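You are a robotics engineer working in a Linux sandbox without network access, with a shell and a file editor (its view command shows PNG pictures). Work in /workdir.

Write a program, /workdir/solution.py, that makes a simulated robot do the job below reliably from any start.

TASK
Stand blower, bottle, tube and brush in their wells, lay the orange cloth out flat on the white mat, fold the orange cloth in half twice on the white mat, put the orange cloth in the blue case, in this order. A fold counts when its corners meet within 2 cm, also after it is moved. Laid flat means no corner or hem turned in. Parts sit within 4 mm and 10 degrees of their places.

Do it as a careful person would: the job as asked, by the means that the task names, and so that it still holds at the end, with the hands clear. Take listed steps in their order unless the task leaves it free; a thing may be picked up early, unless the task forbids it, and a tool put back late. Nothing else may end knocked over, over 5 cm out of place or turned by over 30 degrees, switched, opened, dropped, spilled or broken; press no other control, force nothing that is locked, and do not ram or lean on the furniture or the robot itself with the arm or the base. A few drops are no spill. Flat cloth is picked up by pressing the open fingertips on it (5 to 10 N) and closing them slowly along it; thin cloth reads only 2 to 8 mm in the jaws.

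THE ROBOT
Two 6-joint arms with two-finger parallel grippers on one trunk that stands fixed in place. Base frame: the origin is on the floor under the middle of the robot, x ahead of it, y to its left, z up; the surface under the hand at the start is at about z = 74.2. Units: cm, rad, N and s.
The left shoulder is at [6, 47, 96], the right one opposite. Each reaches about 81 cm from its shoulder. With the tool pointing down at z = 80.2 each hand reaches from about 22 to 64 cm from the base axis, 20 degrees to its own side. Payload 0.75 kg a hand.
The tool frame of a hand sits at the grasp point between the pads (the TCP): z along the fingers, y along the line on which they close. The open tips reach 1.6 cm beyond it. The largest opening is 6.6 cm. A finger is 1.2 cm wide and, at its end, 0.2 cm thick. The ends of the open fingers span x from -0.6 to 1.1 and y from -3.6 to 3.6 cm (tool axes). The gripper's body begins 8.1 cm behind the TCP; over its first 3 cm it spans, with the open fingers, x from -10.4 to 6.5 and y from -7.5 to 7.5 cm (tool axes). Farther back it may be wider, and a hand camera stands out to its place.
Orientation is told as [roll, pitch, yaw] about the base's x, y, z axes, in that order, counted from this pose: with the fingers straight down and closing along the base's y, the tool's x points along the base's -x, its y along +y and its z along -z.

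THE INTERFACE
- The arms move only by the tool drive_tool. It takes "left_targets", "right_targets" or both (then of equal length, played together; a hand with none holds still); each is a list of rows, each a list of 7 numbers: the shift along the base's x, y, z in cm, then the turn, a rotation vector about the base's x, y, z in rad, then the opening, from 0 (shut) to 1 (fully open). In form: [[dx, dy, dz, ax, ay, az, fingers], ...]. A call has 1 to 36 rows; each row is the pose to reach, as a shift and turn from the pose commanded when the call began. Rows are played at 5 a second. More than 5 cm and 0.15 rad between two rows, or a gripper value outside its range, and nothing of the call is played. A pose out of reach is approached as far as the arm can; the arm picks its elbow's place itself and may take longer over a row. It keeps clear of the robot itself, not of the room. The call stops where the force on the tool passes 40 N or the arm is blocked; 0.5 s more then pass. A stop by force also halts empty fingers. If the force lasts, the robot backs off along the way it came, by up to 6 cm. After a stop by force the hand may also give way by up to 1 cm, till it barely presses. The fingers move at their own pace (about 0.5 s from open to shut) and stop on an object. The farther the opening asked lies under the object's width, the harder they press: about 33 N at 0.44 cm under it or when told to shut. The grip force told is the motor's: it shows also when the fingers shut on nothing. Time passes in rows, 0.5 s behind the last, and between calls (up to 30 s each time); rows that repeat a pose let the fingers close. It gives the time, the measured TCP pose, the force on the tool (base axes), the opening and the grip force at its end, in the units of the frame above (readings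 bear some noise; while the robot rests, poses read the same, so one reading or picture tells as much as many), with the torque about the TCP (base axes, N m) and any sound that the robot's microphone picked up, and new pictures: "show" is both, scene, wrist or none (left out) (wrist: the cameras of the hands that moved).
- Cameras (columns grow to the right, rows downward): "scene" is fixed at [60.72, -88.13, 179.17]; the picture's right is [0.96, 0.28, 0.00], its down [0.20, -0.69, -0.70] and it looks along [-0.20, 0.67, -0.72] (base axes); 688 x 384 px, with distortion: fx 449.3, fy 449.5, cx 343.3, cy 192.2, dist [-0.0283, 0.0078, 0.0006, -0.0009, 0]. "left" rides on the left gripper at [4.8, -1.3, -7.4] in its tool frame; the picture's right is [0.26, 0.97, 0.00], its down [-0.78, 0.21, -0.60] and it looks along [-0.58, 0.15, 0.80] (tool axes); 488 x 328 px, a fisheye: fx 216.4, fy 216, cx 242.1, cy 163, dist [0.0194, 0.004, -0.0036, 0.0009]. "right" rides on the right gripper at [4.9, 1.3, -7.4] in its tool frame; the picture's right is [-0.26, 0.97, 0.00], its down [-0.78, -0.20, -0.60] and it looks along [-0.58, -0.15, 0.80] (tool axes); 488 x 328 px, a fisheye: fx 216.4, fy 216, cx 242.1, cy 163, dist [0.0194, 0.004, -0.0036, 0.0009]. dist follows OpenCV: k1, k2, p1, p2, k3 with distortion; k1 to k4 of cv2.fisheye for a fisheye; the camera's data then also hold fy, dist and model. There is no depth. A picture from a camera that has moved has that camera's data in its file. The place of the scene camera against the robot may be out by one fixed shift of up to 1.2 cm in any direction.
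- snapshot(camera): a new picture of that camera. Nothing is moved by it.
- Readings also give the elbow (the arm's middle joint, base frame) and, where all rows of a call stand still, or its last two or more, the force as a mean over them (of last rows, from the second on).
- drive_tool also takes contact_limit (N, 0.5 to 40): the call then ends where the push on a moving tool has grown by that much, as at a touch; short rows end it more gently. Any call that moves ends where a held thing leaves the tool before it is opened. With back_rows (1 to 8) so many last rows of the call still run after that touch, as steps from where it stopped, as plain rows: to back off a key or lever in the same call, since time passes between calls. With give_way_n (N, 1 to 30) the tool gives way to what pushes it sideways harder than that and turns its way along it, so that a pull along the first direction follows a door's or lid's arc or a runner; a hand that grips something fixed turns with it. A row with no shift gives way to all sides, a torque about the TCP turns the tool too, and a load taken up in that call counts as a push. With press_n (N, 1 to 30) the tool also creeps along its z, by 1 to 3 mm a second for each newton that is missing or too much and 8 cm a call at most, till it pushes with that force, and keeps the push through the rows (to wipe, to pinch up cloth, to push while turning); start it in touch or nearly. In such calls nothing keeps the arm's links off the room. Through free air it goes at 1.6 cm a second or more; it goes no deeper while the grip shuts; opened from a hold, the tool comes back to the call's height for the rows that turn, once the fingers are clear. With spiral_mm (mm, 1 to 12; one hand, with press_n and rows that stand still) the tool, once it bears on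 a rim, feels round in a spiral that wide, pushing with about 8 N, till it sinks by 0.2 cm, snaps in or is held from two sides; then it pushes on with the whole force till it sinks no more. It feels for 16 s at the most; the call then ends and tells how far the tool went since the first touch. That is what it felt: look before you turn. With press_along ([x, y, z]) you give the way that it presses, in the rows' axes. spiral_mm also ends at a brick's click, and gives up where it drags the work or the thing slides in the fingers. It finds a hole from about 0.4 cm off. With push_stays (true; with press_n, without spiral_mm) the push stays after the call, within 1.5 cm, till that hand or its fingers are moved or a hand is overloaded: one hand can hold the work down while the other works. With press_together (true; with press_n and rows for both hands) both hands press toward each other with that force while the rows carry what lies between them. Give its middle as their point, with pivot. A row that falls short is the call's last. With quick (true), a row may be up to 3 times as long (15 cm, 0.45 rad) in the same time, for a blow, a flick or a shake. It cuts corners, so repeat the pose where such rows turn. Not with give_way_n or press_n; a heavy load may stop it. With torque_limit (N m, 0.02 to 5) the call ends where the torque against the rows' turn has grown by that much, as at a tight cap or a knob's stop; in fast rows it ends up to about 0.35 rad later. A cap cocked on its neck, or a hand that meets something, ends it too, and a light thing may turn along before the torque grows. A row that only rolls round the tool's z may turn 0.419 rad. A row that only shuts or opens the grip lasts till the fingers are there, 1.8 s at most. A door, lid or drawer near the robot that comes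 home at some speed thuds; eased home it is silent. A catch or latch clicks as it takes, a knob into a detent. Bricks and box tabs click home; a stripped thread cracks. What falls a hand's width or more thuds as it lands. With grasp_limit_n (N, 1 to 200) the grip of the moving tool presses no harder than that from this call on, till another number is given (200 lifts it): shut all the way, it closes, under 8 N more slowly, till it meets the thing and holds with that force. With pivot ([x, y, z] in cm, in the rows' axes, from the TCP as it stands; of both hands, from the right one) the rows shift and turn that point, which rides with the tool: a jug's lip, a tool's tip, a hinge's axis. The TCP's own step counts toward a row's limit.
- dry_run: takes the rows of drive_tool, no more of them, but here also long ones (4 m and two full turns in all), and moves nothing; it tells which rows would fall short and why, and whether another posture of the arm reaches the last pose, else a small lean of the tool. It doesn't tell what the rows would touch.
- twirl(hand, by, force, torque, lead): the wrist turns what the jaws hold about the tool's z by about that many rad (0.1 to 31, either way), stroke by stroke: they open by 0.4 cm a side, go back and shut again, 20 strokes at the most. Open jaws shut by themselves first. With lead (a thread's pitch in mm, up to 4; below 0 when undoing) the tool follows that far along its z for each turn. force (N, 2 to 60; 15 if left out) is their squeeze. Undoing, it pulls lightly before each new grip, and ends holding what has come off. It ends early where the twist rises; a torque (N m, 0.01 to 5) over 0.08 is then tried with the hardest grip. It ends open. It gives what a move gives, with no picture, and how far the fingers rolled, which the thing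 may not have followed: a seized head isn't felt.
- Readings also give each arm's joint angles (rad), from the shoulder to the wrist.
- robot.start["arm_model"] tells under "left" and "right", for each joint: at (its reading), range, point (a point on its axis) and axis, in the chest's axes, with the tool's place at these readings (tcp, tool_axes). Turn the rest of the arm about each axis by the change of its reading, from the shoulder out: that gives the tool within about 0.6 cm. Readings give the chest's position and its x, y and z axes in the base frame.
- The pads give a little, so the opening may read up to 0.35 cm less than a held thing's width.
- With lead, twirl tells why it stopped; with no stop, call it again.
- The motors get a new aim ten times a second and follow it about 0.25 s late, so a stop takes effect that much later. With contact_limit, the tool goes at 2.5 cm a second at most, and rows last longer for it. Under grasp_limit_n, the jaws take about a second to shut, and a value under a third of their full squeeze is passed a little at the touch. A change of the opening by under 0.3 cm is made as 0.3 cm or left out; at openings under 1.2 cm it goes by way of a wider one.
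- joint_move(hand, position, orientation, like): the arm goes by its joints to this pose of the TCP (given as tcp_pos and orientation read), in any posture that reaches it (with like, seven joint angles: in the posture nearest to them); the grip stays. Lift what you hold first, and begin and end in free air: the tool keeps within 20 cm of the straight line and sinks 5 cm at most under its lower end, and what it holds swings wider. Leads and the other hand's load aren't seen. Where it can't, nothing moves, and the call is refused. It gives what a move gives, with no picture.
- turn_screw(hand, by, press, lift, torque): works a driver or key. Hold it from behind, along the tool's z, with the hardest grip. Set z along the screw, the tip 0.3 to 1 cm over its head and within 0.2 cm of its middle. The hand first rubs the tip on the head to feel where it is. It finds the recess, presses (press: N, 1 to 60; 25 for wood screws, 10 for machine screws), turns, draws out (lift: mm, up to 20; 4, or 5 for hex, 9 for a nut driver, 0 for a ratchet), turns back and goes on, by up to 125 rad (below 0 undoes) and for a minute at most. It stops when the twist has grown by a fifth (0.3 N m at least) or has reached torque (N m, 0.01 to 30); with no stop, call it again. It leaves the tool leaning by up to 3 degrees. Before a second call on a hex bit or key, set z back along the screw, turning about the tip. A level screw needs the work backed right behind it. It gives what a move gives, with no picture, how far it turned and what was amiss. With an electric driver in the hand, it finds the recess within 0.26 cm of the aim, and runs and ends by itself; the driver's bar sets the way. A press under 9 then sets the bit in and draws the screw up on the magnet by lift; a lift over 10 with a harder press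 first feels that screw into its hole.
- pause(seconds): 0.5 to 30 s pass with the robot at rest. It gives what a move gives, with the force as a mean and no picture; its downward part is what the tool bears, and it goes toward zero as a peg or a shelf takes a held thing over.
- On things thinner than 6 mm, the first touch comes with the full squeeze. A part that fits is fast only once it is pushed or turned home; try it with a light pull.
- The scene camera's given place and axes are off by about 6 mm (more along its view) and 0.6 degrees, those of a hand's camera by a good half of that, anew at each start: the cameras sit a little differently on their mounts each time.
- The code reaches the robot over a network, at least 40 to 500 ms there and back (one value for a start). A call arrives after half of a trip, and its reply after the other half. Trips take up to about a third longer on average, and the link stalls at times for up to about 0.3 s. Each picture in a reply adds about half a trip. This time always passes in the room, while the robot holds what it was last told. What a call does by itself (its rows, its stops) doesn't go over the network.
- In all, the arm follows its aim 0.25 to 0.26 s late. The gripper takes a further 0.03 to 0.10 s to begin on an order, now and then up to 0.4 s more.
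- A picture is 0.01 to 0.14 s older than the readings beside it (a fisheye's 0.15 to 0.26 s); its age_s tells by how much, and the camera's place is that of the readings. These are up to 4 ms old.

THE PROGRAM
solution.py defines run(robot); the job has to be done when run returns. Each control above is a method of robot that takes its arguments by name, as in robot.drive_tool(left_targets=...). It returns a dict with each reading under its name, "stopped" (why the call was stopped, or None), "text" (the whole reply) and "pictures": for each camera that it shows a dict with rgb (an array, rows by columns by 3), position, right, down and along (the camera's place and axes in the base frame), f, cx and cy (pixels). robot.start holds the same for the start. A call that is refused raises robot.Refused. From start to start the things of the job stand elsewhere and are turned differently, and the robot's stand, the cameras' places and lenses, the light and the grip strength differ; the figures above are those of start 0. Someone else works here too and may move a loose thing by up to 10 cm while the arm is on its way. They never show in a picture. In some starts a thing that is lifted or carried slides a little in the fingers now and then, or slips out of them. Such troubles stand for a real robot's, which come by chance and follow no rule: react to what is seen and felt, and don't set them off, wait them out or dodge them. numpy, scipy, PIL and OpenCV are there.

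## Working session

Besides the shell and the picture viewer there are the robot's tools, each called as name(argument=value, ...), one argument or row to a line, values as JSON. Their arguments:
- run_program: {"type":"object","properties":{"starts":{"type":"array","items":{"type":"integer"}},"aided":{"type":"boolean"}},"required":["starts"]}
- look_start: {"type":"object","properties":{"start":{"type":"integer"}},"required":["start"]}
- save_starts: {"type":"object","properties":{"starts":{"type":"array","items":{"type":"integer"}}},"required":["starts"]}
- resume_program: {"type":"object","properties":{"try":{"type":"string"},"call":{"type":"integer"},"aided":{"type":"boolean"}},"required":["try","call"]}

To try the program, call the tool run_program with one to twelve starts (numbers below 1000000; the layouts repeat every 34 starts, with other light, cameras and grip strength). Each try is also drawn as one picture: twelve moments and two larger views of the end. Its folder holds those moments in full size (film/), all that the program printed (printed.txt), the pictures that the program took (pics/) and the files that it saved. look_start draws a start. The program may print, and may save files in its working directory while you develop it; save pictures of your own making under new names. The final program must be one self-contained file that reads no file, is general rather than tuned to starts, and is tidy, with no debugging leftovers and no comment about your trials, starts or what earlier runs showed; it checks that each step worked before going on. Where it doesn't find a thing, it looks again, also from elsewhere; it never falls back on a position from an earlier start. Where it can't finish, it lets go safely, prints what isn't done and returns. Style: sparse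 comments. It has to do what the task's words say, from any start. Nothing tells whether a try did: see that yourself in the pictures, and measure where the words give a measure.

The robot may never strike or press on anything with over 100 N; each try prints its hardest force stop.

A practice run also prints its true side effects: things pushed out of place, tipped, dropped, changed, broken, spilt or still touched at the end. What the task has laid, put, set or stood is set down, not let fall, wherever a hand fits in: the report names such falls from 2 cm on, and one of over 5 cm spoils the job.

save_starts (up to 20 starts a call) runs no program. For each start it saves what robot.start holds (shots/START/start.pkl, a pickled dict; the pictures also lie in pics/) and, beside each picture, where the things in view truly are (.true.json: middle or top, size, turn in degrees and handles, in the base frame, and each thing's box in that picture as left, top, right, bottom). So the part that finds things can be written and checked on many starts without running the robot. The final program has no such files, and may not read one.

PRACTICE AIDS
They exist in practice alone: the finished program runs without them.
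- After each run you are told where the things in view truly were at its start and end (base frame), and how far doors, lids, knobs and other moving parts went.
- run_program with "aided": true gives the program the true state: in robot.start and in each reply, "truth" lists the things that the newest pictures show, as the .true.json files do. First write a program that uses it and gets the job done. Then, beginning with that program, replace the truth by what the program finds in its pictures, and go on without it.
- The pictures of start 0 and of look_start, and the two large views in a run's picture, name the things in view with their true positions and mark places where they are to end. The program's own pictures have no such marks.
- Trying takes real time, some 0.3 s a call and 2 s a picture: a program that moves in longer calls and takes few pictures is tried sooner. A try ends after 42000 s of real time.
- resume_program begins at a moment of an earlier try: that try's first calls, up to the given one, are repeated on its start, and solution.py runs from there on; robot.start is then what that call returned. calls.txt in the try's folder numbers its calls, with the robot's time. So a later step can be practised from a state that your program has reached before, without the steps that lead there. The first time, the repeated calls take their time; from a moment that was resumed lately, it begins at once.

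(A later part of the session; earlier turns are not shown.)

View /workdir/v/a.png

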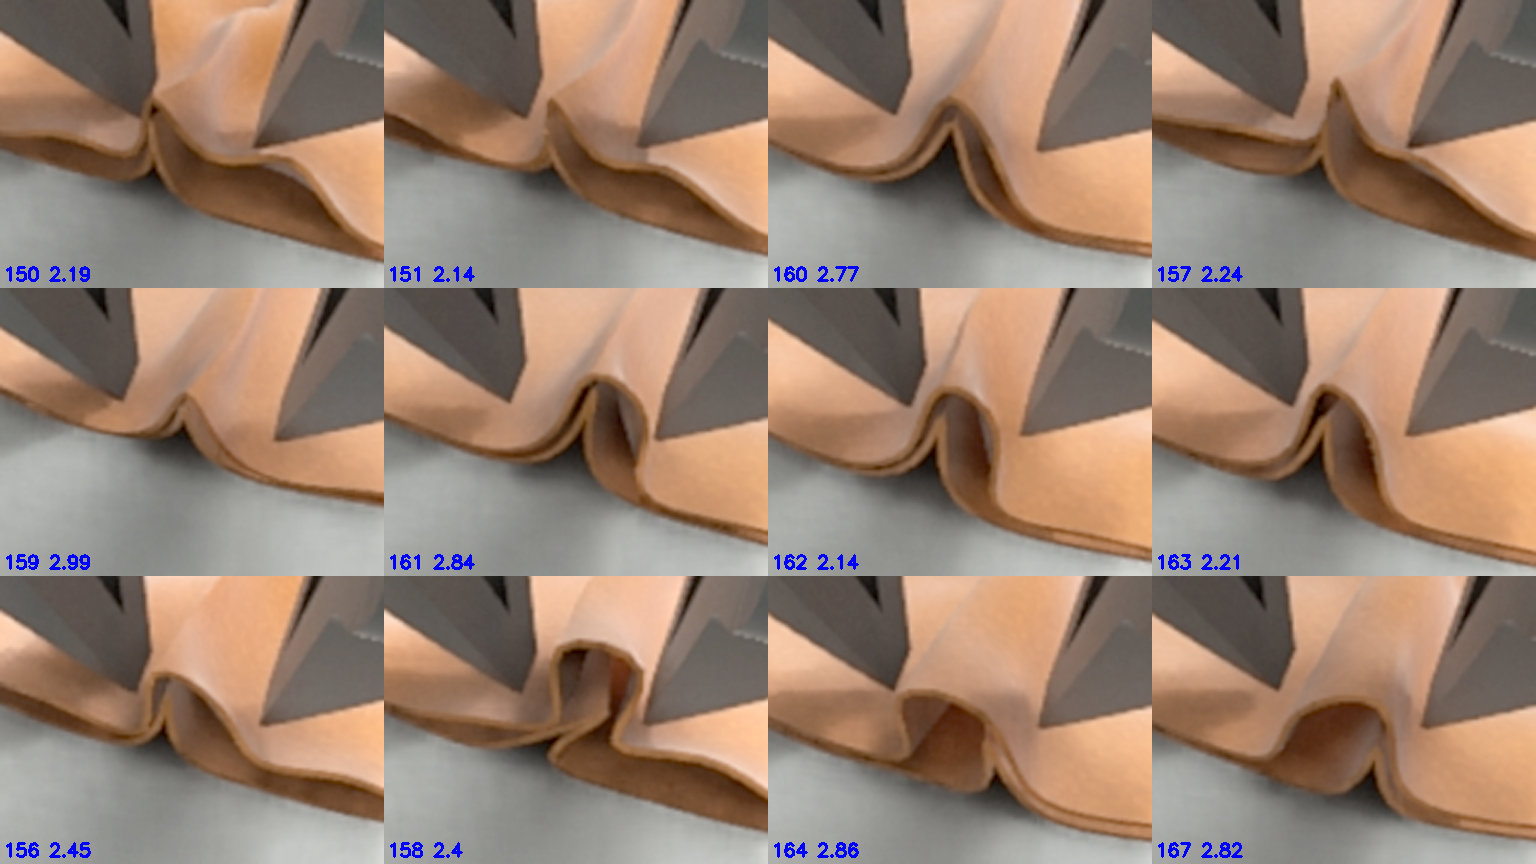

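```bash
cd /workdir && wc -l src/*.py && cat src/a_core.py
```

```text
   659 src/a_core.py
    86 src/b_survey.py
   227 src/c_things.py
   502 src/d_items.py
   130 src/e_outline.py
   427 src/f_cloth.py
   119 src/g_fold.py
    67 src/h_job.py
    15 src/z_run.py
  2232 total
"""Packs a cleaning kit: four items into their wells, then a cloth, spread and folded twice, into the case."""
import contextlib
import copy
import itertools

import cv2
import numpy as np
from scipy import ndimage, optimize
from scipy.spatial.transform import Rotation

TABLE_Z, MAT_Z = 74.0, 74.2
MAT_HALF = 19.5
NEAR_EDGE, FAR_WALL, SIDE_WALL = -23.5, 31.5, 61.5  # the table's bounds, from the middle of the mat
STAND_X, STAND_Z = 18.0, 83.4  # the front edge of the plate that carries the arms
UP = np.array([0.0, 0.0, 1.0])
TOOL_DOWN = np.diag([-1.0, 1.0, -1.0])
JOINTS = [0, 1, 3, 4, 5, 6]
FULL_OPEN = 6.6
HAND_LENGTH, EASY_REACH = 21.6, 57.5
TIP = np.array([0.26, 0.0, 1.6])


class Trouble(Exception):
    """A step that cannot be done."""


class OutOfReach(Trouble):
    pass


# ---------------------------------------------------------------- geometry

def rot(vector):
    return cv2.Rodrigues(np.asarray(vector, float))[0]


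def rotvec(matrix):
    return Rotation.from_matrix(matrix).as_rotvec()


def orthonormal(matrix):
    u, _, v = np.linalg.svd(np.asarray(matrix, float))
    return u @ v


def norm(v):
    return np.linalg.norm(v, axis=-1)


def unit(v):
    v = np.asarray(v, float)
    return v / (norm(v)[..., None] + 1e-12)


def at_height(xy, z):
    xy = np.asarray(xy, float)
    return np.concatenate([xy[..., :2], np.broadcast_to(z, xy.shape[:-1])[..., None]], -1)


def heading(angle):
    return np.array([np.cos(angle), np.sin(angle), 0.0])


def bearing(v):
    return np.arctan2(v[1], v[0])


def cross(a, b):
    return a[..., 0] * b[..., 1] - a[..., 1] * b[..., 0]


def wrap(angle, period=2 * np.pi):
    return (angle + period / 2) % period - period / 2


def attitude(yaw, tilt=0.0, roll=0.0):
    """Fingers down, swung by tilt towards the bearing yaw, then rolled about their own axis."""
    return rot(UP * yaw) @ rot([0, -tilt, 0]) @ rot(UP * roll) @ TOOL_DOWN


def sample(image, uv):
    uv = np.asarray(uv, np.float32)
    flat = uv.reshape(-1, 1, 2) if uv.ndim != 3 else uv
    out = cv2.remap(image, flat, None, cv2.INTER_LINEAR, borderValue=(np.nan,) * 4)
    return out.reshape(uv.shape[:-1] + image.shape[2:])


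def peak(profile, score=None):
    """Sub-sample place and height of each row's maximum."""
    score = np.nan_to_num(profile if score is None else score)
    rows = np.arange(len(profile))
    j = np.clip(score.argmax(1), 1, profile.shape[1] - 2)
    a, b, c = (np.nan_to_num(profile[rows, j + k]) for k in (-1, 0, 1))
    shift = np.clip(0.5 * (a - c) / np.minimum(a - 2 * b + c, -1e-6), -1, 1)
    return j + shift, np.where((b >= a) & (b >= c), score[rows, j], 0)


# ---------------------------------------------------------------- cameras

BLACK, WHITE, GREEN, TEAL, YELLOW, ORANGE, RED, BLUE = range(8)
# each colour as it is lit plainly, with a sheen, and in shade
PALETTE = np.array([[(32, 32, 32)] * 3, [(130, 130, 130)] * 3, [(82, 116, 95), (82, 116, 95), (40, 58, 46)],
                    [(35, 105, 102), (110, 152, 150), (32, 58, 56)], [(137, 115, 29), (190, 172, 100), (70, 58, 18)],
                    [(165, 88, 38), (190, 125, 85), (80, 42, 18)], [(100, 38, 32), (150, 90, 84), (55, 24, 21)],
                    [(70, 105, 155), (110, 135, 170), (25, 45, 75)]], np.float32)


def tint(rgb):
    level = rgb.mean(-1, keepdims=True)
    return np.concatenate([(rgb - level) / (3 * level + 12), 0.08 * np.log(np.clip(level, 32, 130))], -1)


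def likeness(rgb):
    """How much each pixel is of each colour of the palette."""
    tints = tint(PALETTE).reshape(-1, 4)
    score = (tint(rgb) @ tints.T - 0.5 * norm(tints) ** 2) / 0.03**2
    score = np.exp(score.reshape(rgb.shape[:-1] + PALETTE.shape[:2]).max(-1) - score.max(-1, keepdims=True))
    return score / score.sum(-1, keepdims=True)


class View:
    """A picture with the pose of its camera."""

    def __init__(self, picture):
        self.rgb = picture["rgb"]
        self.p = np.array(picture["position"], float)
        self.R = orthonormal(np.array([picture["right"], picture["down"], picture["along"]]).T)
        self.f = np.array([picture["f"], picture.get("fy", picture["f"])])
        self.c = np.array([picture["cx"], picture["cy"]])
        self.dist = np.r_[picture.get("dist", []), np.zeros(5)]
        self.fisheye = picture.get("model") == "fisheye"
        self.white = np.ones(3)
        self.hidden = None

    def placed(self, p, R):
        view = copy.copy(self)
        view.p, view.R = p, R
        return view

    def project(self, points):
        X = (np.asarray(points, float) - self.p) @ self.R
        k = self.dist
        if self.fisheye:
            r = np.hypot(X[..., 0], X[..., 1]) + 1e-9
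            t = np.minimum(np.arctan2(r, X[..., 2]), 1.6)
            bent = t * (1 + t**2 * (k[0] + t**2 * (k[1] + t**2 * (k[2] + t**2 * k[3]))))
            return X[..., :2] * (bent / r)[..., None] * self.f + self.c
        depth = np.maximum(X[..., 2], 1.0)
        x, y = np.clip(X[..., 0] / depth, -2, 2), np.clip(X[..., 1] / depth, -2, 2)
        r2 = x * x + y * y
        s = 1 + r2 * (k[0] + r2 * (k[1] + r2 * k[4]))
        return np.stack([x * s + 2 * k[2] * x * y + k[3] * (r2 + 2 * x * x),
                         y * s + k[2] * (r2 + 2 * y * y) + 2 * k[3] * x * y], -1) * self.f + self.c

    def rays(self, uv):
        m = (np.asarray(uv, float) - self.c) / self.f
        k = self.dist
        if self.fisheye:
            t = r = norm(m) + 1e-9
            for _ in range(5):
                t = r / (1 + t**2 * (k[0] + t**2 * (k[1] + t**2 * (k[2] + t**2 * k[3]))))
            return np.concatenate([m * (np.sin(t) / r)[..., None], np.cos(t)[..., None]], -1) @ self.R.T
        x, y = m[..., 0], m[..., 1]
        for _ in range(5):
            r2 = x * x + y * y
            s = 1 + r2 * (k[0] + r2 * (k[1] + r2 * k[4]))
            x, y = ((m[..., 0] - 2 * k[2] * x * y - k[3] * (r2 + 2 * x * x)) / s,
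                    (m[..., 1] - k[2] * (r2 + 2 * y * y) - 2 * k[3] * x * y) / s)
        return unit(np.stack([x, y, np.ones_like(x)], -1)) @ self.R.T

    def on_plane(self, uv, z):
        ray = self.rays(uv)
        return self.p + ray * ((z - self.p[2]) / np.minimum(ray[..., 2], -1e-3))[..., None]

    def colours(self, blur=0.7):
        rgb = cv2.GaussianBlur(self.rgb.astype(np.float32), (0, 0), blur) / self.white.astype(np.float32)
        if self.hidden is not None:
            rgb[self.hidden] = np.nan
        return rgb

    def across(self, points, tangents, reach):
        """Pixel strips that cross an outline from its left to its right."""
        uv = self.project(points)
        t = unit(self.project(points + 0.02 * unit(tangents)) - uv)
        normal = np.c_[-t[:, 1], t[:, 0]]
        steps = np.arange(-reach, reach + 0.1, 0.5)
        return uv, normal, steps, uv[:, None] + normal[:, None] * steps[None, :, None]

    def edges(self, points, outward, colours, reach):
        """Looks near these points for where their colours end; gives which were found, the pixels and normals."""
        uv, normal, steps, strips = self.across(points, np.cross(outward, points - self.p), reach + 4)
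        rgb = sample(self.colours(0.5), strips)
        change = norm(rgb[:, 10:-6] - rgb[:, 6:-10])
        ends = (change > 7) & (change >= ndimage.maximum_filter1d(change, 3))
        if colours is not None:
            inner, outer = rgb[:, 4:-12] + 4, rgb[:, 12:-4] + 4
            brighter = np.log(inner.mean(-1) / outer.mean(-1)) * np.where(colours == BLACK, -1, 1)[:, None]
            richer = ((tint(inner) - tint(outer))[..., :3] * unit(tint(PALETTE[colours, :1])[..., :3])).sum(-1)
            ends &= np.where(colours[:, None] <= WHITE, brighter > 0.12, richer > 0.02)
        j, height = peak(change, np.where(ends, np.sqrt(change) * (1 - 0.05 * np.abs(steps[8:-8])), 0))
        return height > 0, uv + normal * (steps[8] + 0.5 * j)[:, None], normal


def greenness(rgb):
    return (rgb[..., 1] - rgb[..., 0]) / (rgb.sum(-1) + 20)


class Grid:
    """A top view of a level plane; rows run along x and columns along y."""

    def __init__(self, centre, half, step):
        half = np.broadcast_to(half, 2)
        self.step = step
        self.origin = np.asarray(centre[:2], float) - half
        self.shape = tuple(int(round(2 * h / step)) + 1 for h in half)
        self.xy = self.origin + step * np.stack(np.indices(self.shape), -1)

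    def draw(self, view, image, z):
        return sample(image, view.project(at_height(self.xy, z)))

    def cell(self, xy):
        return (np.asarray(xy)[..., :2] - self.origin) / self.step


# ---------------------------------------------------------------- the mat as a landmark

class Mat:
    def __init__(self, centre, yaw):
        self.centre, self.yaw = at_height(centre, MAT_Z), yaw
        self.R = rot(UP * yaw)
        along = np.arange(-17, 17.1)
        sides = [heading(yaw + k * np.pi / 2) for k in range(4)]
        self.edge = np.vstack([self.centre + MAT_HALF * n + np.outer(along, np.cross(n, UP)) for n in sides])
        self.tangent = np.repeat([np.cross(n, UP) for n in sides], len(along), 0)

    def point(self, x, y, z=0.0):
        return self.centre + self.R @ np.array([x, y, z], float)

    def local(self, points):
        return (at_height(points, MAT_Z) - self.centre) @ self.R[:, :2]

    def ground(self, points):
        return np.where(np.abs(self.local(points)).max(-1) < MAT_HALF, MAT_Z, TABLE_Z)

    def on_table(self, points, margin=0.0):
        x, y = np.moveaxis(self.local(points), -1, 0)
        return (x > NEAR_EDGE + margin) & (x < FAR_WALL - margin) & (np.abs(y) < SIDE_WALL - margin)

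    @classmethod
    def find(cls, views):
        """The best match of a white square in a green surround, or None."""
        grid = Grid((48, 0), (50, 60), 0.5)
        evidence = np.zeros((2,) + grid.shape, np.float32)
        for view in views:
            top = np.nan_to_num(grid.draw(view, view.colours(), MAT_Z))
            green = (greenness(top) > 0.075) & (top[..., 1] > top[..., 2])
            white = ~green & (top.min(-1) > 0.7 * top.max(-1)) & (top.min(-1) > 0.62 * np.percentile(top.min(-1), 95))
            evidence += np.array([white, green]) * (1.0 if view.fisheye else 2.0)
        offsets = Grid((0, 0), 30, 0.5).xy
        best = (0.0, None, None)
        for yaw in np.radians(np.arange(-44, 46, 2)):
            reach = np.abs(offsets @ rot(UP * yaw)[:2, :2]).max(-1)
            inner = ((reach > MAT_HALF - 4) & (reach < MAT_HALF)).astype(np.float32)
            outer = ((reach > MAT_HALF) & (reach < MAT_HALF + 3)).astype(np.float32)
            sums = [cv2.filter2D(evidence[0] - evidence[1], -1, k / k.sum(), borderType=cv2.BORDER_CONSTANT)
                    for k in (inner, -outer)]
            score = np.minimum(sums[0], -sums[1]) + 0.5 * (sums[0] - sums[1])
            i = np.unravel_index(score.argmax(), score.shape)
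            if score[i] > best[0]:
                best = (score[i], grid.xy[i], yaw)
        return cls(best[1], best[2]) if best[0] > 0.5 else None

    def edges_in(self, view, reach):
        """Edge points of the mat, the pixels where they show, and the edge normals there."""
        uv, normal, steps, strips = view.across(self.edge, self.tangent, reach + 4)
        rgb = sample(view.colours(), strips)
        red, green = rgb[..., 0], greenness(rgb)
        fits = ((green[:, :-12] - green[:, 12:] > 0.05) & (green[:, :-12] > 0.07) & (np.abs(green[:, 12:]) < 0.07)
                & (red[:, 12:] > 1.5 * red[:, :-12]) & (red[:, :-12] > 15) & (rgb[:, :-12, 1] > rgb[:, :-12, 2]))
        rise = red[:, 8:-4] - red[:, 4:-8]
        j, height = peak(rise, np.where(fits, rise, 0))
        found = height > 8
        return self.edge[found], (uv + normal * (steps[6] + 0.5 * j)[:, None])[found], normal[found]

    def white_in(self, view):
        inside = self.centre + 0.85 * (self.edge - self.centre)
        rgb = sample(view.rgb.astype(np.float32), view.project(inside))
        rgb = rgb[(rgb.min(-1) > 70) & (rgb.min(-1) > 0.7 * rgb.max(-1)) & (rgb.max(-1) < 250)]
        return rgb / rgb.mean(-1, keepdims=True)


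def finger_outline():
    """Points and tangents on the outline of the open fingertips, in tool axes."""
    runs = (([-0.22, 3.33, 1.59], [0.74, 3.33, 1.59], np.linspace(0.25, 0.75, 6), -1),
            ([-0.22, 3.33, 1.59], [-0.574, 3.425, 0.59], np.linspace(0.3, 3, 10), 1),
            ([0.74, 3.586, 1.59], [0.947, 4.005, 0.59], np.linspace(0.3, 2.5, 10), -1))
    points, tangents = [], []
    for side in (-1, 1):
        for a, b, steps, sense in runs:
            a, b = np.multiply(a, [1, side, 1]), np.multiply(b, [1, side, 1])
            points += [a + (b - a) * t for t in steps]
            tangents += [(b - a) * sense * side] * len(steps)
    return np.array(points), np.array(tangents)


# ---------------------------------------------------------------- one arm

class Arm:
    """Kinematics, calibration and motion of one arm. Poses are true TCP poses unless named nominal."""

    # joint zeros, base shift, base tilt, link lengths, camera shift, camera turn, tool shift
    PRIOR = np.r_[0.04, 0.015, 0.015, [0.04] * 3, 2.0, 2.0, 0.6, [0.01] * 2, [0.2] * 2, [0.5] * 3, [0.006] * 3, [0.05] * 3]
    FRICTION = np.array([2.0, 19.5, 5.5, 2.0, 3.5, 1.0]) / 1000

    def __init__(self, rig, name):
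        self.rig, self.name = rig, name
        self.side = 1 if name == "left" else -1
        start = rig.reading
        model = start["arm_model"][name]
        chest, axes = np.array(start["chest position"]), orthonormal(np.array(start["chest axes"]).T)
        self.q0 = np.array(model["at"])[JOINTS]
        self.limits = np.array(model["range"])[JOINTS]
        self.points = chest + np.array(model["point"])[JOINTS] @ axes.T
        self.axes = unit(np.array(model["axis"])[JOINTS]) @ axes.T
        self.p0, self.R0 = chest + axes @ model["tcp"], axes @ orthonormal(np.array(model["tool_axes"]).T)
        self.shoulder = self.points[1]
        self.errors = np.zeros(len(self.PRIOR))
        self.play = np.zeros(6)
        self.grip = 1.0
        self.white = np.ones(3)
        self.hidden = None
        self.mount = None
        self.sightings = []
        self.finger_edges = None

    # -- model

    @property
    def q(self):
        return np.array(self.rig.reading[self.name + "_joint angles"])[JOINTS]

    @property
    def opening(self):
        return self.rig.reading[self.name + "_opening"]

    @property
    def pose(self):
        return self.forward(self.q)[:2]

    @property
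    def tip(self):
        p, R = self.pose
        return p + R @ TIP

    @property
    def closing(self):
        return bearing(self.pose[1][:, 1])

    @property
    def slope(self):
        return self.pose[1][2, 1]

    @property
< truncated lines 375-389 >
... self.points[i]
        return R @ (self.p0 + self.R0 @ e[19:22]) + t, R @ self.R0, points, axes

    def nominal(self, q):
        return self.forward(q, np.zeros_like(self.errors))[:2]

    def inverse(self, p, R, q=None, slack=False):
        """Joint readings for a pose, well inside the joints' ranges, or None; with slack, near enough will do."""
        if q is None:
            yaw = bearing(p - 20 * R[:, 2] - self.shoulder)
            roll = rotvec(attitude(yaw).T @ R)[2]
            q = np.array([-self.side * yaw, 0.3, 1.3, 0, 1.2, roll * np.sign(self.axes[5] @ self.R0[:, 2])])
        low, high = self.limits[:, 0] + 0.08, self.limits[:, 1] - 0.08
        low[2] = 0.3 if slack else 0.45
        for _ in range(25):
            now, turn, points, axes = self.forward(q)
            miss = np.r_[p - now, 20 * rotvec(R @ turn.T)]
            if np.abs(miss).max() < 0.005:
                return q
            J = np.vstack([np.cross(axes, now - points).T, 20 * axes.T])
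            step = np.linalg.solve(J.T @ J + 0.05 * np.eye(6), J.T @ miss)
            q = np.clip(q + step * min(1, 0.5 / np.abs(step).max()), low, high)
        return q if slack and np.abs(miss).max() < 1.5 else None

    def leaning(self, tip, closing, leans):
        """The first of these leans (level vectors, rad) that leaves the arm an easy reach, else the best."""
        tilts = norm(leans)[:, None]
        along = unit(leans) * np.sin(tilts) - UP * np.cos(tilts)
        wrist = tip - HAND_LENGTH * along - self.shoulder - self.errors[6:9]
        reach = norm(wrist) + 0.25 * np.maximum(0.0, -wrist[:, 2])
        best = np.argmin(np.maximum(reach, EASY_REACH))
        z = along[best]
        y = unit(np.cross(z, heading(closing + np.pi / 2)))
        R = np.array([np.cross(y, z), y, z]).T
        return (tip - R @ TIP, R), reach[best]

    def hand(self, tip, closing, lean=np.zeros(3)):
        """A pose with the fingertips at tip and tool y along the bearing closing, leaning out as far as the reach needs."""
        outward = heading(bearing(tip - self.shoulder))
        return self.leaning(tip, closing, lean + np.outer(np.linspace(0, 1.3, 200), outward))[0]

    def radial_hand(self, tip):
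        return self.hand(tip, bearing(tip - self.shoulder) + np.pi / 2)

    def level_hand(self, tip, closing, lean=np.zeros(3)):
        """As hand, but with both fingertips at one height; None where no such pose reaches."""
        across = heading(closing + np.pi / 2)
        outward = across * np.sign(across @ (tip - self.shoulder))
        pose, reach = self.leaning(tip, closing, np.outer(np.arange(lean @ outward, 0.76, 0.02), outward))
        return pose if reach < EASY_REACH + 0.8 else None

    def reach(self, pose):
        """How far the wrist lies from the shoulder."""
        p, R = pose
        return norm(p + R @ TIP - HAND_LENGTH * R[:, 2] - self.shoulder - self.errors[6:9])

    def raised(self, pose, height):
        """The pose lifted, and drawn in as far as the reach needs."""
        p, R = pose[0] + max(height, 0) * UP, pose[1]
        return p - max(0, self.reach((p, R)) - EASY_REACH) * heading(bearing(p - self.shoulder)), R

    def reaches(self, *poses):
        """Whether these poses keep the elbow and the wrist bent."""
        return all(self.reach(pose) < EASY_REACH + 0.8 and (q := self.inverse(*pose)) is not None and q[4] > 0.17 for pose in poses)

    def camera(self, p, R, errors=None):
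        e = self.errors if errors is None else errors
        return p + R @ (self.mount[0] + e[13:16]), R @ rot(e[16:19]) @ self.mount[1]

    def view(self, reading):
        view = View(reading["pictures"][self.name])
        view.q = np.array(reading[self.name + "_joint angles"])[JOINTS]
        view.opening = reading[self.name + "_opening"]
        view.white = self.white
        p, R = self.nominal(view.q)
        if self.mount is None:
            self.mount = R.T @ (view.p - p), R.T @ view.R
        view.hidden = self.hidden if view.opening > FULL_OPEN - 0.3 else None
        # the camera's given place is finer than the joint readings
        _, _, points, axes = self.forward(view.q, np.zeros_like(self.errors))
        J = np.vstack([np.cross(axes, view.p - points).T, 20 * axes.T])
        miss = np.r_[view.p - p - R @ self.mount[0], 20 * rotvec(view.R @ (R @ self.mount[1]).T)]
        view.q = view.q + np.linalg.solve(J.T @ J + 25 * np.eye(6), J.T @ miss)
        return self.corrected(view)

    def corrected(self, view, errors=None):
        tool = self.forward(view.q, errors)[:2]
        view = view.placed(*self.camera(*tool, errors))
        view.tool = tool
        return view

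    # -- calibration

    def fit(self, scale):
        def misses(e):
            parts = [e / self.PRIOR * scale]
            for view, (points, pixels, normal) in self.sightings:
                parts.append(0.5 * ((self.corrected(view, e).project(points) - pixels) * normal).sum(1))
            if self.finger_edges:
                view, points, pixels, normal = self.finger_edges
                seen = view.placed(*self.camera(np.zeros(3), np.eye(3), e)).project(points)
                parts.append(0.7 * ((seen - pixels) * normal).sum(1))
            return np.concatenate(parts)

        for _ in range(3):
            r = misses(self.errors)
            J = np.array([misses(self.errors + d) - r for d in np.diag(self.PRIOR * 0.01)]).T / 0.01
            weight = 1 / (1 + (r / scale) ** 2)
            weight[:len(self.PRIOR)] = 1
            self.errors = self.errors - self.PRIOR * np.linalg.solve(J.T * weight @ J, J.T * weight @ r)
        return np.median(np.abs(r[len(self.PRIOR):])) * 2

    def calibrate(self, views, mat):
        """Fits the arm's errors to the mat's edges and the outline of the fingers; gives the miss in pixels."""
        backdrop = np.percentile([view.rgb.mean(-1) for view in views], 80, axis=0).astype(np.float32)
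        backdrop = cv2.GaussianBlur(backdrop, (0, 0), 0.7)
        outline, tangents = finger_outline()
        for reach in (45, 25, 12, 5, 3):
            self.sightings = [(view, mat.edges_in(self.corrected(view), reach)) for view in views]
            if reach < 30:
                in_hand = views[0].placed(*self.camera(np.zeros(3), np.eye(3)))
                uv, normal, steps, strips = in_hand.across(outline, tangents, reach + 1)
                grey = sample(backdrop, strips)
                j, height = peak(grey[:, 4:] - grey[:, :-4])
                found = height > 8
                pixels = uv + normal * (steps[2] + 0.5 * j)[:, None]
                self.finger_edges = views[0], outline[found], pixels[found], normal[found]
            miss = self.fit(reach / 10)
        blobs = ndimage.label(backdrop < 0.4 * np.percentile(backdrop, 90))[0]
        rim = np.r_[blobs[-1], blobs[:, 0], blobs[:, -1]]
        self.hidden = ndimage.binary_dilation(ndimage.binary_fill_holes(np.isin(blobs, rim[rim > 0])), iterations=3)
        whites = np.vstack([mat.white_in(self.corrected(view)) for view in views])
        if len(whites) > 20:
            self.white = np.median(whites, 0)
        return miss if sum(len(s[1][0]) for s in self.sightings) > 150 else np.inf

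    # -- motion

    def lead(self, q, play):
        """How far the joints must be told past q to get there against sag and friction."""
        _, _, points, _ = self.forward(q)
        arm = norm((0.45 * points[2] + 0.55 * points[5] - self.shoulder)[:2])
        return q + self.FRICTION * play - np.array([0, 0.0006 * arm, 0, 0, 0, 0])

    def sweep(self, start, end, shares):
        """Poses on the way between two, swung about the shoulder and with the wrist kept off its stop."""
        ends = []
        for p, R in (start, end):
            yaw = bearing(p - self.shoulder)
            R = rot(-UP * yaw) @ R
            lean = unit(np.cross(R[:, 2], UP)) * np.arccos(np.clip(-R[2, 2], -1, 1))
            ends.append(np.r_[yaw, norm((p - self.shoulder)[:2]), p[2], lean, rotvec(rot(-lean) @ R @ TOOL_DOWN)[2]])
        change = ends[1] - ends[0]
        if abs(wrap(change[-1])) < 0.6:
            change[-1] = wrap(change[-1])
        return [(at_height(self.shoulder + x[1] * heading(x[0]), x[2]), rot(UP * x[0]) @ rot(x[3:6]) @ attitude(x[6]))
                for x in ends[0] + np.outer(shares, change)]

    def passes(self, start, end):
        return self.reaches(*self.sweep(start, end, np.linspace(0.1, 0.9, 9)))

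    def rows(self, poses, grips, pace=1):
        """Rows of drive_tool that take the true tool through these poses, with the joints and their play at the end."""
        q, play = self.q, self.play
        p0, R0 = self.nominal(self.lead(q, play))
        rows, last = [], np.zeros(6)
        for (p, R), grip in zip(poses, grips):
            ahead = self.inverse(p, R, q, slack=True)
            if ahead is None:
                raise OutOfReach(f"the {self.name} hand cannot reach {np.round(p)}")
            play = np.clip(play + (ahead - q) / np.maximum(0.15 * self.FRICTION, 0.001), -1, 1)
            q = ahead
            p, R = self.nominal(self.lead(q, play))
            step = np.r_[p - p0, rotvec(R @ R0.T)] - last
            last = last + step / max(1, norm(step[:3]) / (4.9 * pace), norm(step[3:]) / (0.145 * pace))
            rows.append([*map(float, last), float(grip)])
        return rows, q, play


class Rig:
    """The robot: both arms, their cameras and the scene camera."""

    def __init__(self, robot):
        self.robot = robot
        self.reading = robot.start
        self.left, self.right = Arm(self, "left"), Arm(self, "right")
        self.arms = self.left, self.right
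        self.scene_pose = None
        self.scene_white = np.ones(3)

    def call(self, tool, **arguments):
        try:
            reply = getattr(self.robot, tool)(**arguments)
        except self.robot.Refused as refusal:
            raise Trouble(f"{tool} was refused: {refusal}") from refusal
        self.reading = {**self.reading, **reply}
        return reply

    def look(self, arm):
        return arm.view({**self.reading, **self.call("snapshot", camera=arm.name)})

    def scene(self, reply=None):
        view = View((reply or self.call("snapshot", camera="scene"))["pictures"]["scene"])
        view.white = self.scene_white
        return view.placed(*self.scene_pose) if self.scene_pose else view

    def follow(self, paths, grips=None, rest=1, **options):
        """Plays equally long lists of poses, one for each arm; gives the reason for a stop, if any."""
        grips = grips or {}
        paths = {arm: list(path) + [path[-1]] * rest for arm, path in paths.items()}
        count = len(next(iter(paths.values())))
        openings = {arm: np.r_[np.linspace(arm.grip, grips.get(arm, arm.grip), count - rest + 1)[1:],
                               [grips.get(arm, arm.grip)] * rest] for arm in paths}
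        for arm, path in paths.items():
            if count > 36:
                arm.rows(path, openings[arm])
        for part in np.array_split(np.arange(count), -(-count // 36)):
            before = {arm: arm.q for arm in paths}
            plans = {arm: arm.rows([path[i] for i in part], openings[arm][part], 3 if options.get("quick") else 1)
                     for arm, path in paths.items()}
            reply = self.call("drive_tool", **{arm.name + "_targets": plan[0] for arm, plan in plans.items()}, **options)
            for arm, (_, q, play) in plans.items():
                # a joint that has not moved has only taken up play
                taken_up = np.clip(play + (q - arm.q) / arm.FRICTION, -1, 1)
                arm.play = play if reply["stopped"] else np.where(np.abs(arm.q - before[arm]) > 0.005, play, taken_up)
                arm.grip = openings[arm][part[-1]]
            if reply["stopped"]:
                return reply["stopped"]
        return None

    def move(self, routes, grips=None, step=2.5, rest=1, **options):
        """Sweeps each arm through its list of poses, all in step."""
        def rows_for(arm, leg):
            poses = arm.sweep(*routes[arm][leg:leg + 2], np.linspace(0, 1, 7))
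            return 6 * max(max(norm(b[0] - a[0]) / step, norm(rotvec(b[1] @ a[1].T)) / min(0.1, 0.06 * step))
                           for a, b in zip(poses, poses[1:]))

        routes = {arm: [arm.pose] + list(route) for arm, route in routes.items()}
        paths = {arm: [] for arm in routes}
        for leg in range(len(next(iter(routes.values()))) - 1):
            shares = np.linspace(0, 1, int(max(rows_for(arm, leg) for arm in routes)) + 2)[1:]
            for arm, route in routes.items():
                paths[arm] += arm.sweep(*route[leg:leg + 2], shares)
        return self.follow(paths, grips, rest, **options)

    def trace(self, routes, grips=None, step=2.0, rest=1, leans=None, **options):
        """Moves the fingertips through lists of (point, bearing of closing), all in step."""
        nodes, leans = {}, {**dict.fromkeys(routes, np.zeros(3)), **(leans or {})}
        for arm, route in routes.items():
            closing = route[0][1] + wrap(arm.closing - route[0][1])
            nodes[arm] = np.array([[*arm.tip, closing]] + [[*point, angle] for point, angle in route])
        misfit = {arm: rotvec(arm.pose[1] @ arm.hand(n[0, :3], n[0, 3], leans[arm])[1].T) for arm, n in nodes.items()}
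        rows = np.max([np.maximum(norm(np.diff(n[:, :3], axis=0)) / step, np.abs(np.diff(n[:, 3])) / 0.09)
                       for n in nodes.values()], axis=0)
        rows[0] = max(rows[0], max(norm(m) for m in misfit.values()) / 0.08, 1)
        marks = np.r_[0, np.cumsum(rows)]
        times = np.linspace(0, marks[-1], int(marks[-1]) + 2)[1:]
        paths = {arm: [] for arm in routes}
        for arm, n in nodes.items():
            for time in times:
                node = np.array([np.interp(time, marks, column) for column in n.T])
                R = rot(misfit[arm] * max(0, 1 - time / marks[1])) @ arm.hand(node[:3], node[3], leans[arm])[1]
                paths[arm].append((node[:3] - R @ TIP, R))
        return self.follow(paths, grips, rest, **options)

    def go(self, arm, *poses, grip=None, **options):
        return self.move({arm: poses}, None if grip is None else {arm: grip}, **options)

    def lower(self, arm, pose, heights, **options):
        """Comes down towards a pose in stages, each of which corrects what friction left of the last."""
        for height in heights:
            if self.go(arm, (pose[0] + height * UP, pose[1]), step=0.8, **options):
                return False
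        return True

    def fingers(self, grips, rows=2, **options):
        """Sets the openings and leaves the arms as they are."""
        targets = {arm.name + "_targets": [[0.0] * 6 + [float(g)] for g in np.r_[np.linspace(arm.grip, grip, rows + 1)[1:], grip]]
                   for arm, grip in grips.items()}
        for arm, grip in grips.items():
            arm.grip = grip
        return self.call("drive_tool", **targets, **options)
```

```bash
cd /workdir && cat src/e_outline.py && cat src/h_job.py src/z_run.py
```

```text
# ---------------------------------------------------------------- seeing cloth

SIDE = 29.8
# after no, one and two folds: least and most area, shortest and longest sides, deepest dent
SHAPES = ((805, 920, (27.5, 31.5), 1.1),
          (390, 470, ([13.2, 28, 13.2, 28], [15.9, 31, 15.9, 31]), 1.3),
          (180, 245, (12.8, 16.1), 1.5))


def is_orange(rgb):
    red, green, blue = np.moveaxis(rgb, -1, 0)
    clipped = red > 238
    return np.maximum(red - green, clipped * (green - blue)) > 0.085 * (rgb.sum(-1) + 20)


class Vertex:
    """A place where the outline turns sharply; it may be a corner of the cloth or only the end of a fold."""

    def __init__(self, outline, index):
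        self.index = index
        self.point = outline.at(index)
        self.ways, self.runs, lines, bends = [], [], [], []
        for sense in (1, -1):
            points = outline.at(index + sense * np.arange(3, 14))
            way = np.linalg.svd(points - points.mean(0))[2][0]
            way *= np.sign(way @ (points[-1] - points[0]))
            self.ways.append(way)
            lines.append(points.mean(0))
            bends.append(np.abs(cross(way, points - points.mean(0))).max())
            self.runs.append(outline.straight_run(index, sense))
        self.angle = np.arccos(np.clip(self.ways[0] @ self.ways[1], -1, 1))
        self.outward = -unit(self.ways[0] + self.ways[1])
        tip = lines[0] + self.ways[0] * cross(lines[1] - lines[0], self.ways[1]) / (cross(*self.ways) + 1e-6)
        self.blunt, self.bend = norm(tip - self.point), max(bends)
        self.score = np.exp(-((self.angle - np.pi / 2) / 0.3) ** 2 - (self.blunt / 0.8) ** 2 - (self.bend / 0.25) ** 2)


class Outline:
    """The outline of the cloth on the table, counterclockwise, as some pictures agree on it."""

    STEP = 0.25

    def __init__(self, views, centre):
        self.views = views
        self.grid = Grid(centre, 42, 0.14)
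        cloth, bare = np.any([self.cover(view) for view in views], 0)
        mask = cv2.morphologyEx((cloth & ~bare).astype(np.uint8), cv2.MORPH_CLOSE, np.ones((3, 3)))
        contours = cv2.findContours(mask, cv2.RETR_EXTERNAL, cv2.CHAIN_APPROX_NONE)[0]
        self.area = max(map(cv2.contourArea, contours), default=0) * self.grid.step**2
        if self.area < 50:
            raise Lost("the cloth is not in sight")
        contour = max(contours, key=cv2.contourArea)
        self.mask = cv2.drawContours(np.zeros_like(mask), [contour], -1, 1, -1) > 0
        self.centre = at_height(self.grid.xy[self.mask].mean(0), MAT_Z)
        self.whole = np.sum(ndimage.binary_dilation(self.mask, iterations=2) & ~cloth & ~bare) < 25
        points = ndimage.gaussian_filter1d(self.grid.origin + self.grid.step * contour[:, 0, ::-1], 1.2, axis=0, mode="wrap")
        if cross(points, np.roll(points, -1, 0)).sum() < 0:
            points = points[::-1]
        length = np.r_[0, np.cumsum(norm(np.diff(points, axis=0)))]
        self.points = at_height(np.c_[[np.interp(np.arange(0, length[-1], self.STEP), length, c) for c in points.T]].T, MAT_Z)
        ahead, behind = (unit(np.roll(self.points, shift, 0) - self.points) for shift in (-7, 7))
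        sharpness = np.where(cross(ahead, behind) > 0, (ahead * behind).sum(1), -1)
        peaks = (sharpness > -0.8) & (sharpness == ndimage.maximum_filter1d(sharpness, 13, mode="wrap"))
        self.vertices = [Vertex(self, index) for index in np.flatnonzero(peaks)]

    def cover(self, view):
        """Where the picture shows cloth, and where it shows that there is none."""
        rgb = self.grid.draw(view, view.colours(), MAT_Z + 0.1)
        orange = is_orange(rgb)
        return orange, ~orange & ((rgb.max(-1) > 85) | (greenness(rgb) > 0.06))

    def moved_in(self, view):
        return np.sum(ndimage.binary_erosion(self.mask, iterations=9) & self.cover(view)[1]) * self.grid.step**2 > 14

    def at(self, index):
        return self.points[index % len(self.points)]

    def straight_run(self, index, sense):
        """For how many steps from this point on the outline stays about straight."""
        points = self.at(index + sense * np.arange(int(SIDE / self.STEP) + 4))
        for count in range(8, len(points), 2):
            chord = points[count] - points[0]
            if np.abs(cross(unit(chord), points[:count] - points[0])).max() > 0.3 + 0.03 * norm(chord):
                break
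        return count - 2

    def depth(self, points):
        """How far points lie inside the outline."""
        contour = self.points[:, :2].astype(np.float32)
        return np.array([cv2.pointPolygonTest(contour, (float(x), float(y)), True) for x, y, _ in np.atleast_2d(points)])

    def quad(self, yaw=0.0):
        """Where straight lines fitted to the four sides meet, counterclockwise from the near right."""
        corners = at_height(cv2.boxPoints(cv2.minAreaRect(self.points[:, :2].astype(np.float32))), MAT_Z)
        middle = corners.mean(0)
        corners = np.array(sorted(corners, key=lambda corner: wrap(bearing(corner - middle) - yaw)))
        for _ in range(2):
            lines = []
            for a, b in zip(corners, np.roll(corners, -1, 0)):
                share, inside = (self.points - a) @ (b - a) / norm(b - a) ** 2, cross(unit(b - a), self.points - a)
                near = self.points[(np.abs(share - 0.5) < 0.42) & (inside < 4)]
                if len(near) < 8:
                    return corners
                fit = cv2.fitLine(near[:, :2].astype(np.float32), cv2.DIST_L1, 0, 0.01, 0.01).ravel()
                lines.append((at_height(fit[2:], MAT_Z), at_height(fit[:2], 0.0)))
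            corners = np.array([p + u * cross(q - p, v) / (cross(u, v) + 1e-6) for (p, u), (q, v) in zip(lines[-1:] + lines, lines)])
        return corners

    def sides(self):
        """The lengths of the right, far, left and near side."""
        return norm(np.roll(self.quad(), -1, 0) - self.quad())

    def yaw(self):
        near_right, far_right, far_left, near_left = self.quad()
        return bearing(far_right + far_left - near_right - near_left)

    def dents(self):
        """How far the outline falls short of its four corners, and of its sides at the most."""
        corners = self.quad()
        along = np.vstack([np.linspace(a, b, 21)[2:-2] for a, b in zip(corners, np.roll(corners, -1, 0))])
        return -self.depth(corners), -self.depth(along).min()

    def is_folded(self, times):
        """Whether this is the outline of the whole cloth, a half or a quarter of it, with nothing turned in or standing out."""
        least, most, (short, long), dent = SHAPES[times]
        sides, (corners, along) = self.sides(), self.dents()
        return (self.whole and least < self.area < most and corners.max() < dent and along < dent + 0.3
                and np.all(sides > short) and np.all(sides < long))


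# ---------------------------------------------------------------- the job

ROUNDS = 45


class Job(Folder):
    def __init__(self, robot):
        super().__init__(robot)
        self.cloth_state = "not laid flat, folded or in the case"

    def pack_items(self):
        self.locate_case()
        for item in self.items:
            self.pack(item)
            log("PACKED", item.name, self.reading["t"])  #D
        self.heap = self.heap[:0]

    def next_step(self, outline, folds):
        """What to do with the cloth as it is seen now, and with how many sound folds that leaves it."""
        if folds == 2 and outline.is_folded(2):
            return self.stow, 2
        if folds == 1 and outline.is_folded(1):
            return (self.second_fold, 2) if self.creased else (self.crease, 1)
        square = outline.area > 745 and outline.sides().min() > 25 and abs(wrap(outline.yaw() - self.mat.yaw)) < 0.4
        if square and np.abs(self.mat.local(outline.points)).max() < MAT_HALF + 0.3:
            if self.short_hem(outline) is not None:
                return self.smooth, 0
            if outline.is_folded(0):
                return self.first_fold, 1
        return self.spread_once, 0

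    def pack_cloth(self):
        """Where a step has gone wrong it is tried again, or the cloth is spread anew."""
        folds, stuck = 0, False
        for _ in range(ROUNDS):
            if folds == 2:
                self.park(self.left)
                self.locate_case()
            outline = self.see_cloth(37 - 5 * folds)
            log("   shape", folds, outline.sides(), *outline.dents(), "CALL", self.ncalls); rel(self, "   true")  #D
            if folds == 2 and self.in_case(outline) and outline.is_folded(2):
                self.cloth_state = None
                return
            step, after = (self.spread_once, 0) if stuck else self.next_step(outline, folds)
            log("STEP", step.__name__)  #D
            folds, stuck = min(folds, after), False
            self.cloth_state = ("not laid flat, folded or in the case", "not folded twice or in the case", "not in the case")[folds]
            try:
                step(outline)
                folds = after
            except (Lost, OutOfReach) as trouble:
                log("LOST", repr(trouble), traceback.format_exc()[-300:] if isinstance(trouble, OutOfReach) else "")  #D
                stuck = isinstance(trouble, OutOfReach)
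                self.drop_safely()
        raise Trouble("the cloth does not come right")

    def let_go_of_all(self):
        if self.held:
            self.rid_hand()
        self.drop_safely()
        self.park(*self.arms)

    def undone(self):
        missing = [f"the {item.name} is not in its well" for item in self.items if item not in self.packed]
        return missing + [f"the cloth is {self.cloth_state}"] * bool(self.cloth_state)


def run(robot):
    job = Job(robot)
    try:
        job.calibrate()
        job.pack_items()
        job.pack_cloth()
        job.park(*job.arms)
    except Trouble as trouble:
        print(f"Stopped: {trouble}. Not done: {'; '.join(job.undone()) or 'nothing'}.")
        try:
            job.let_go_of_all()
        except Trouble as further:
            print(f"The hands could not be cleared: {further}.")
```

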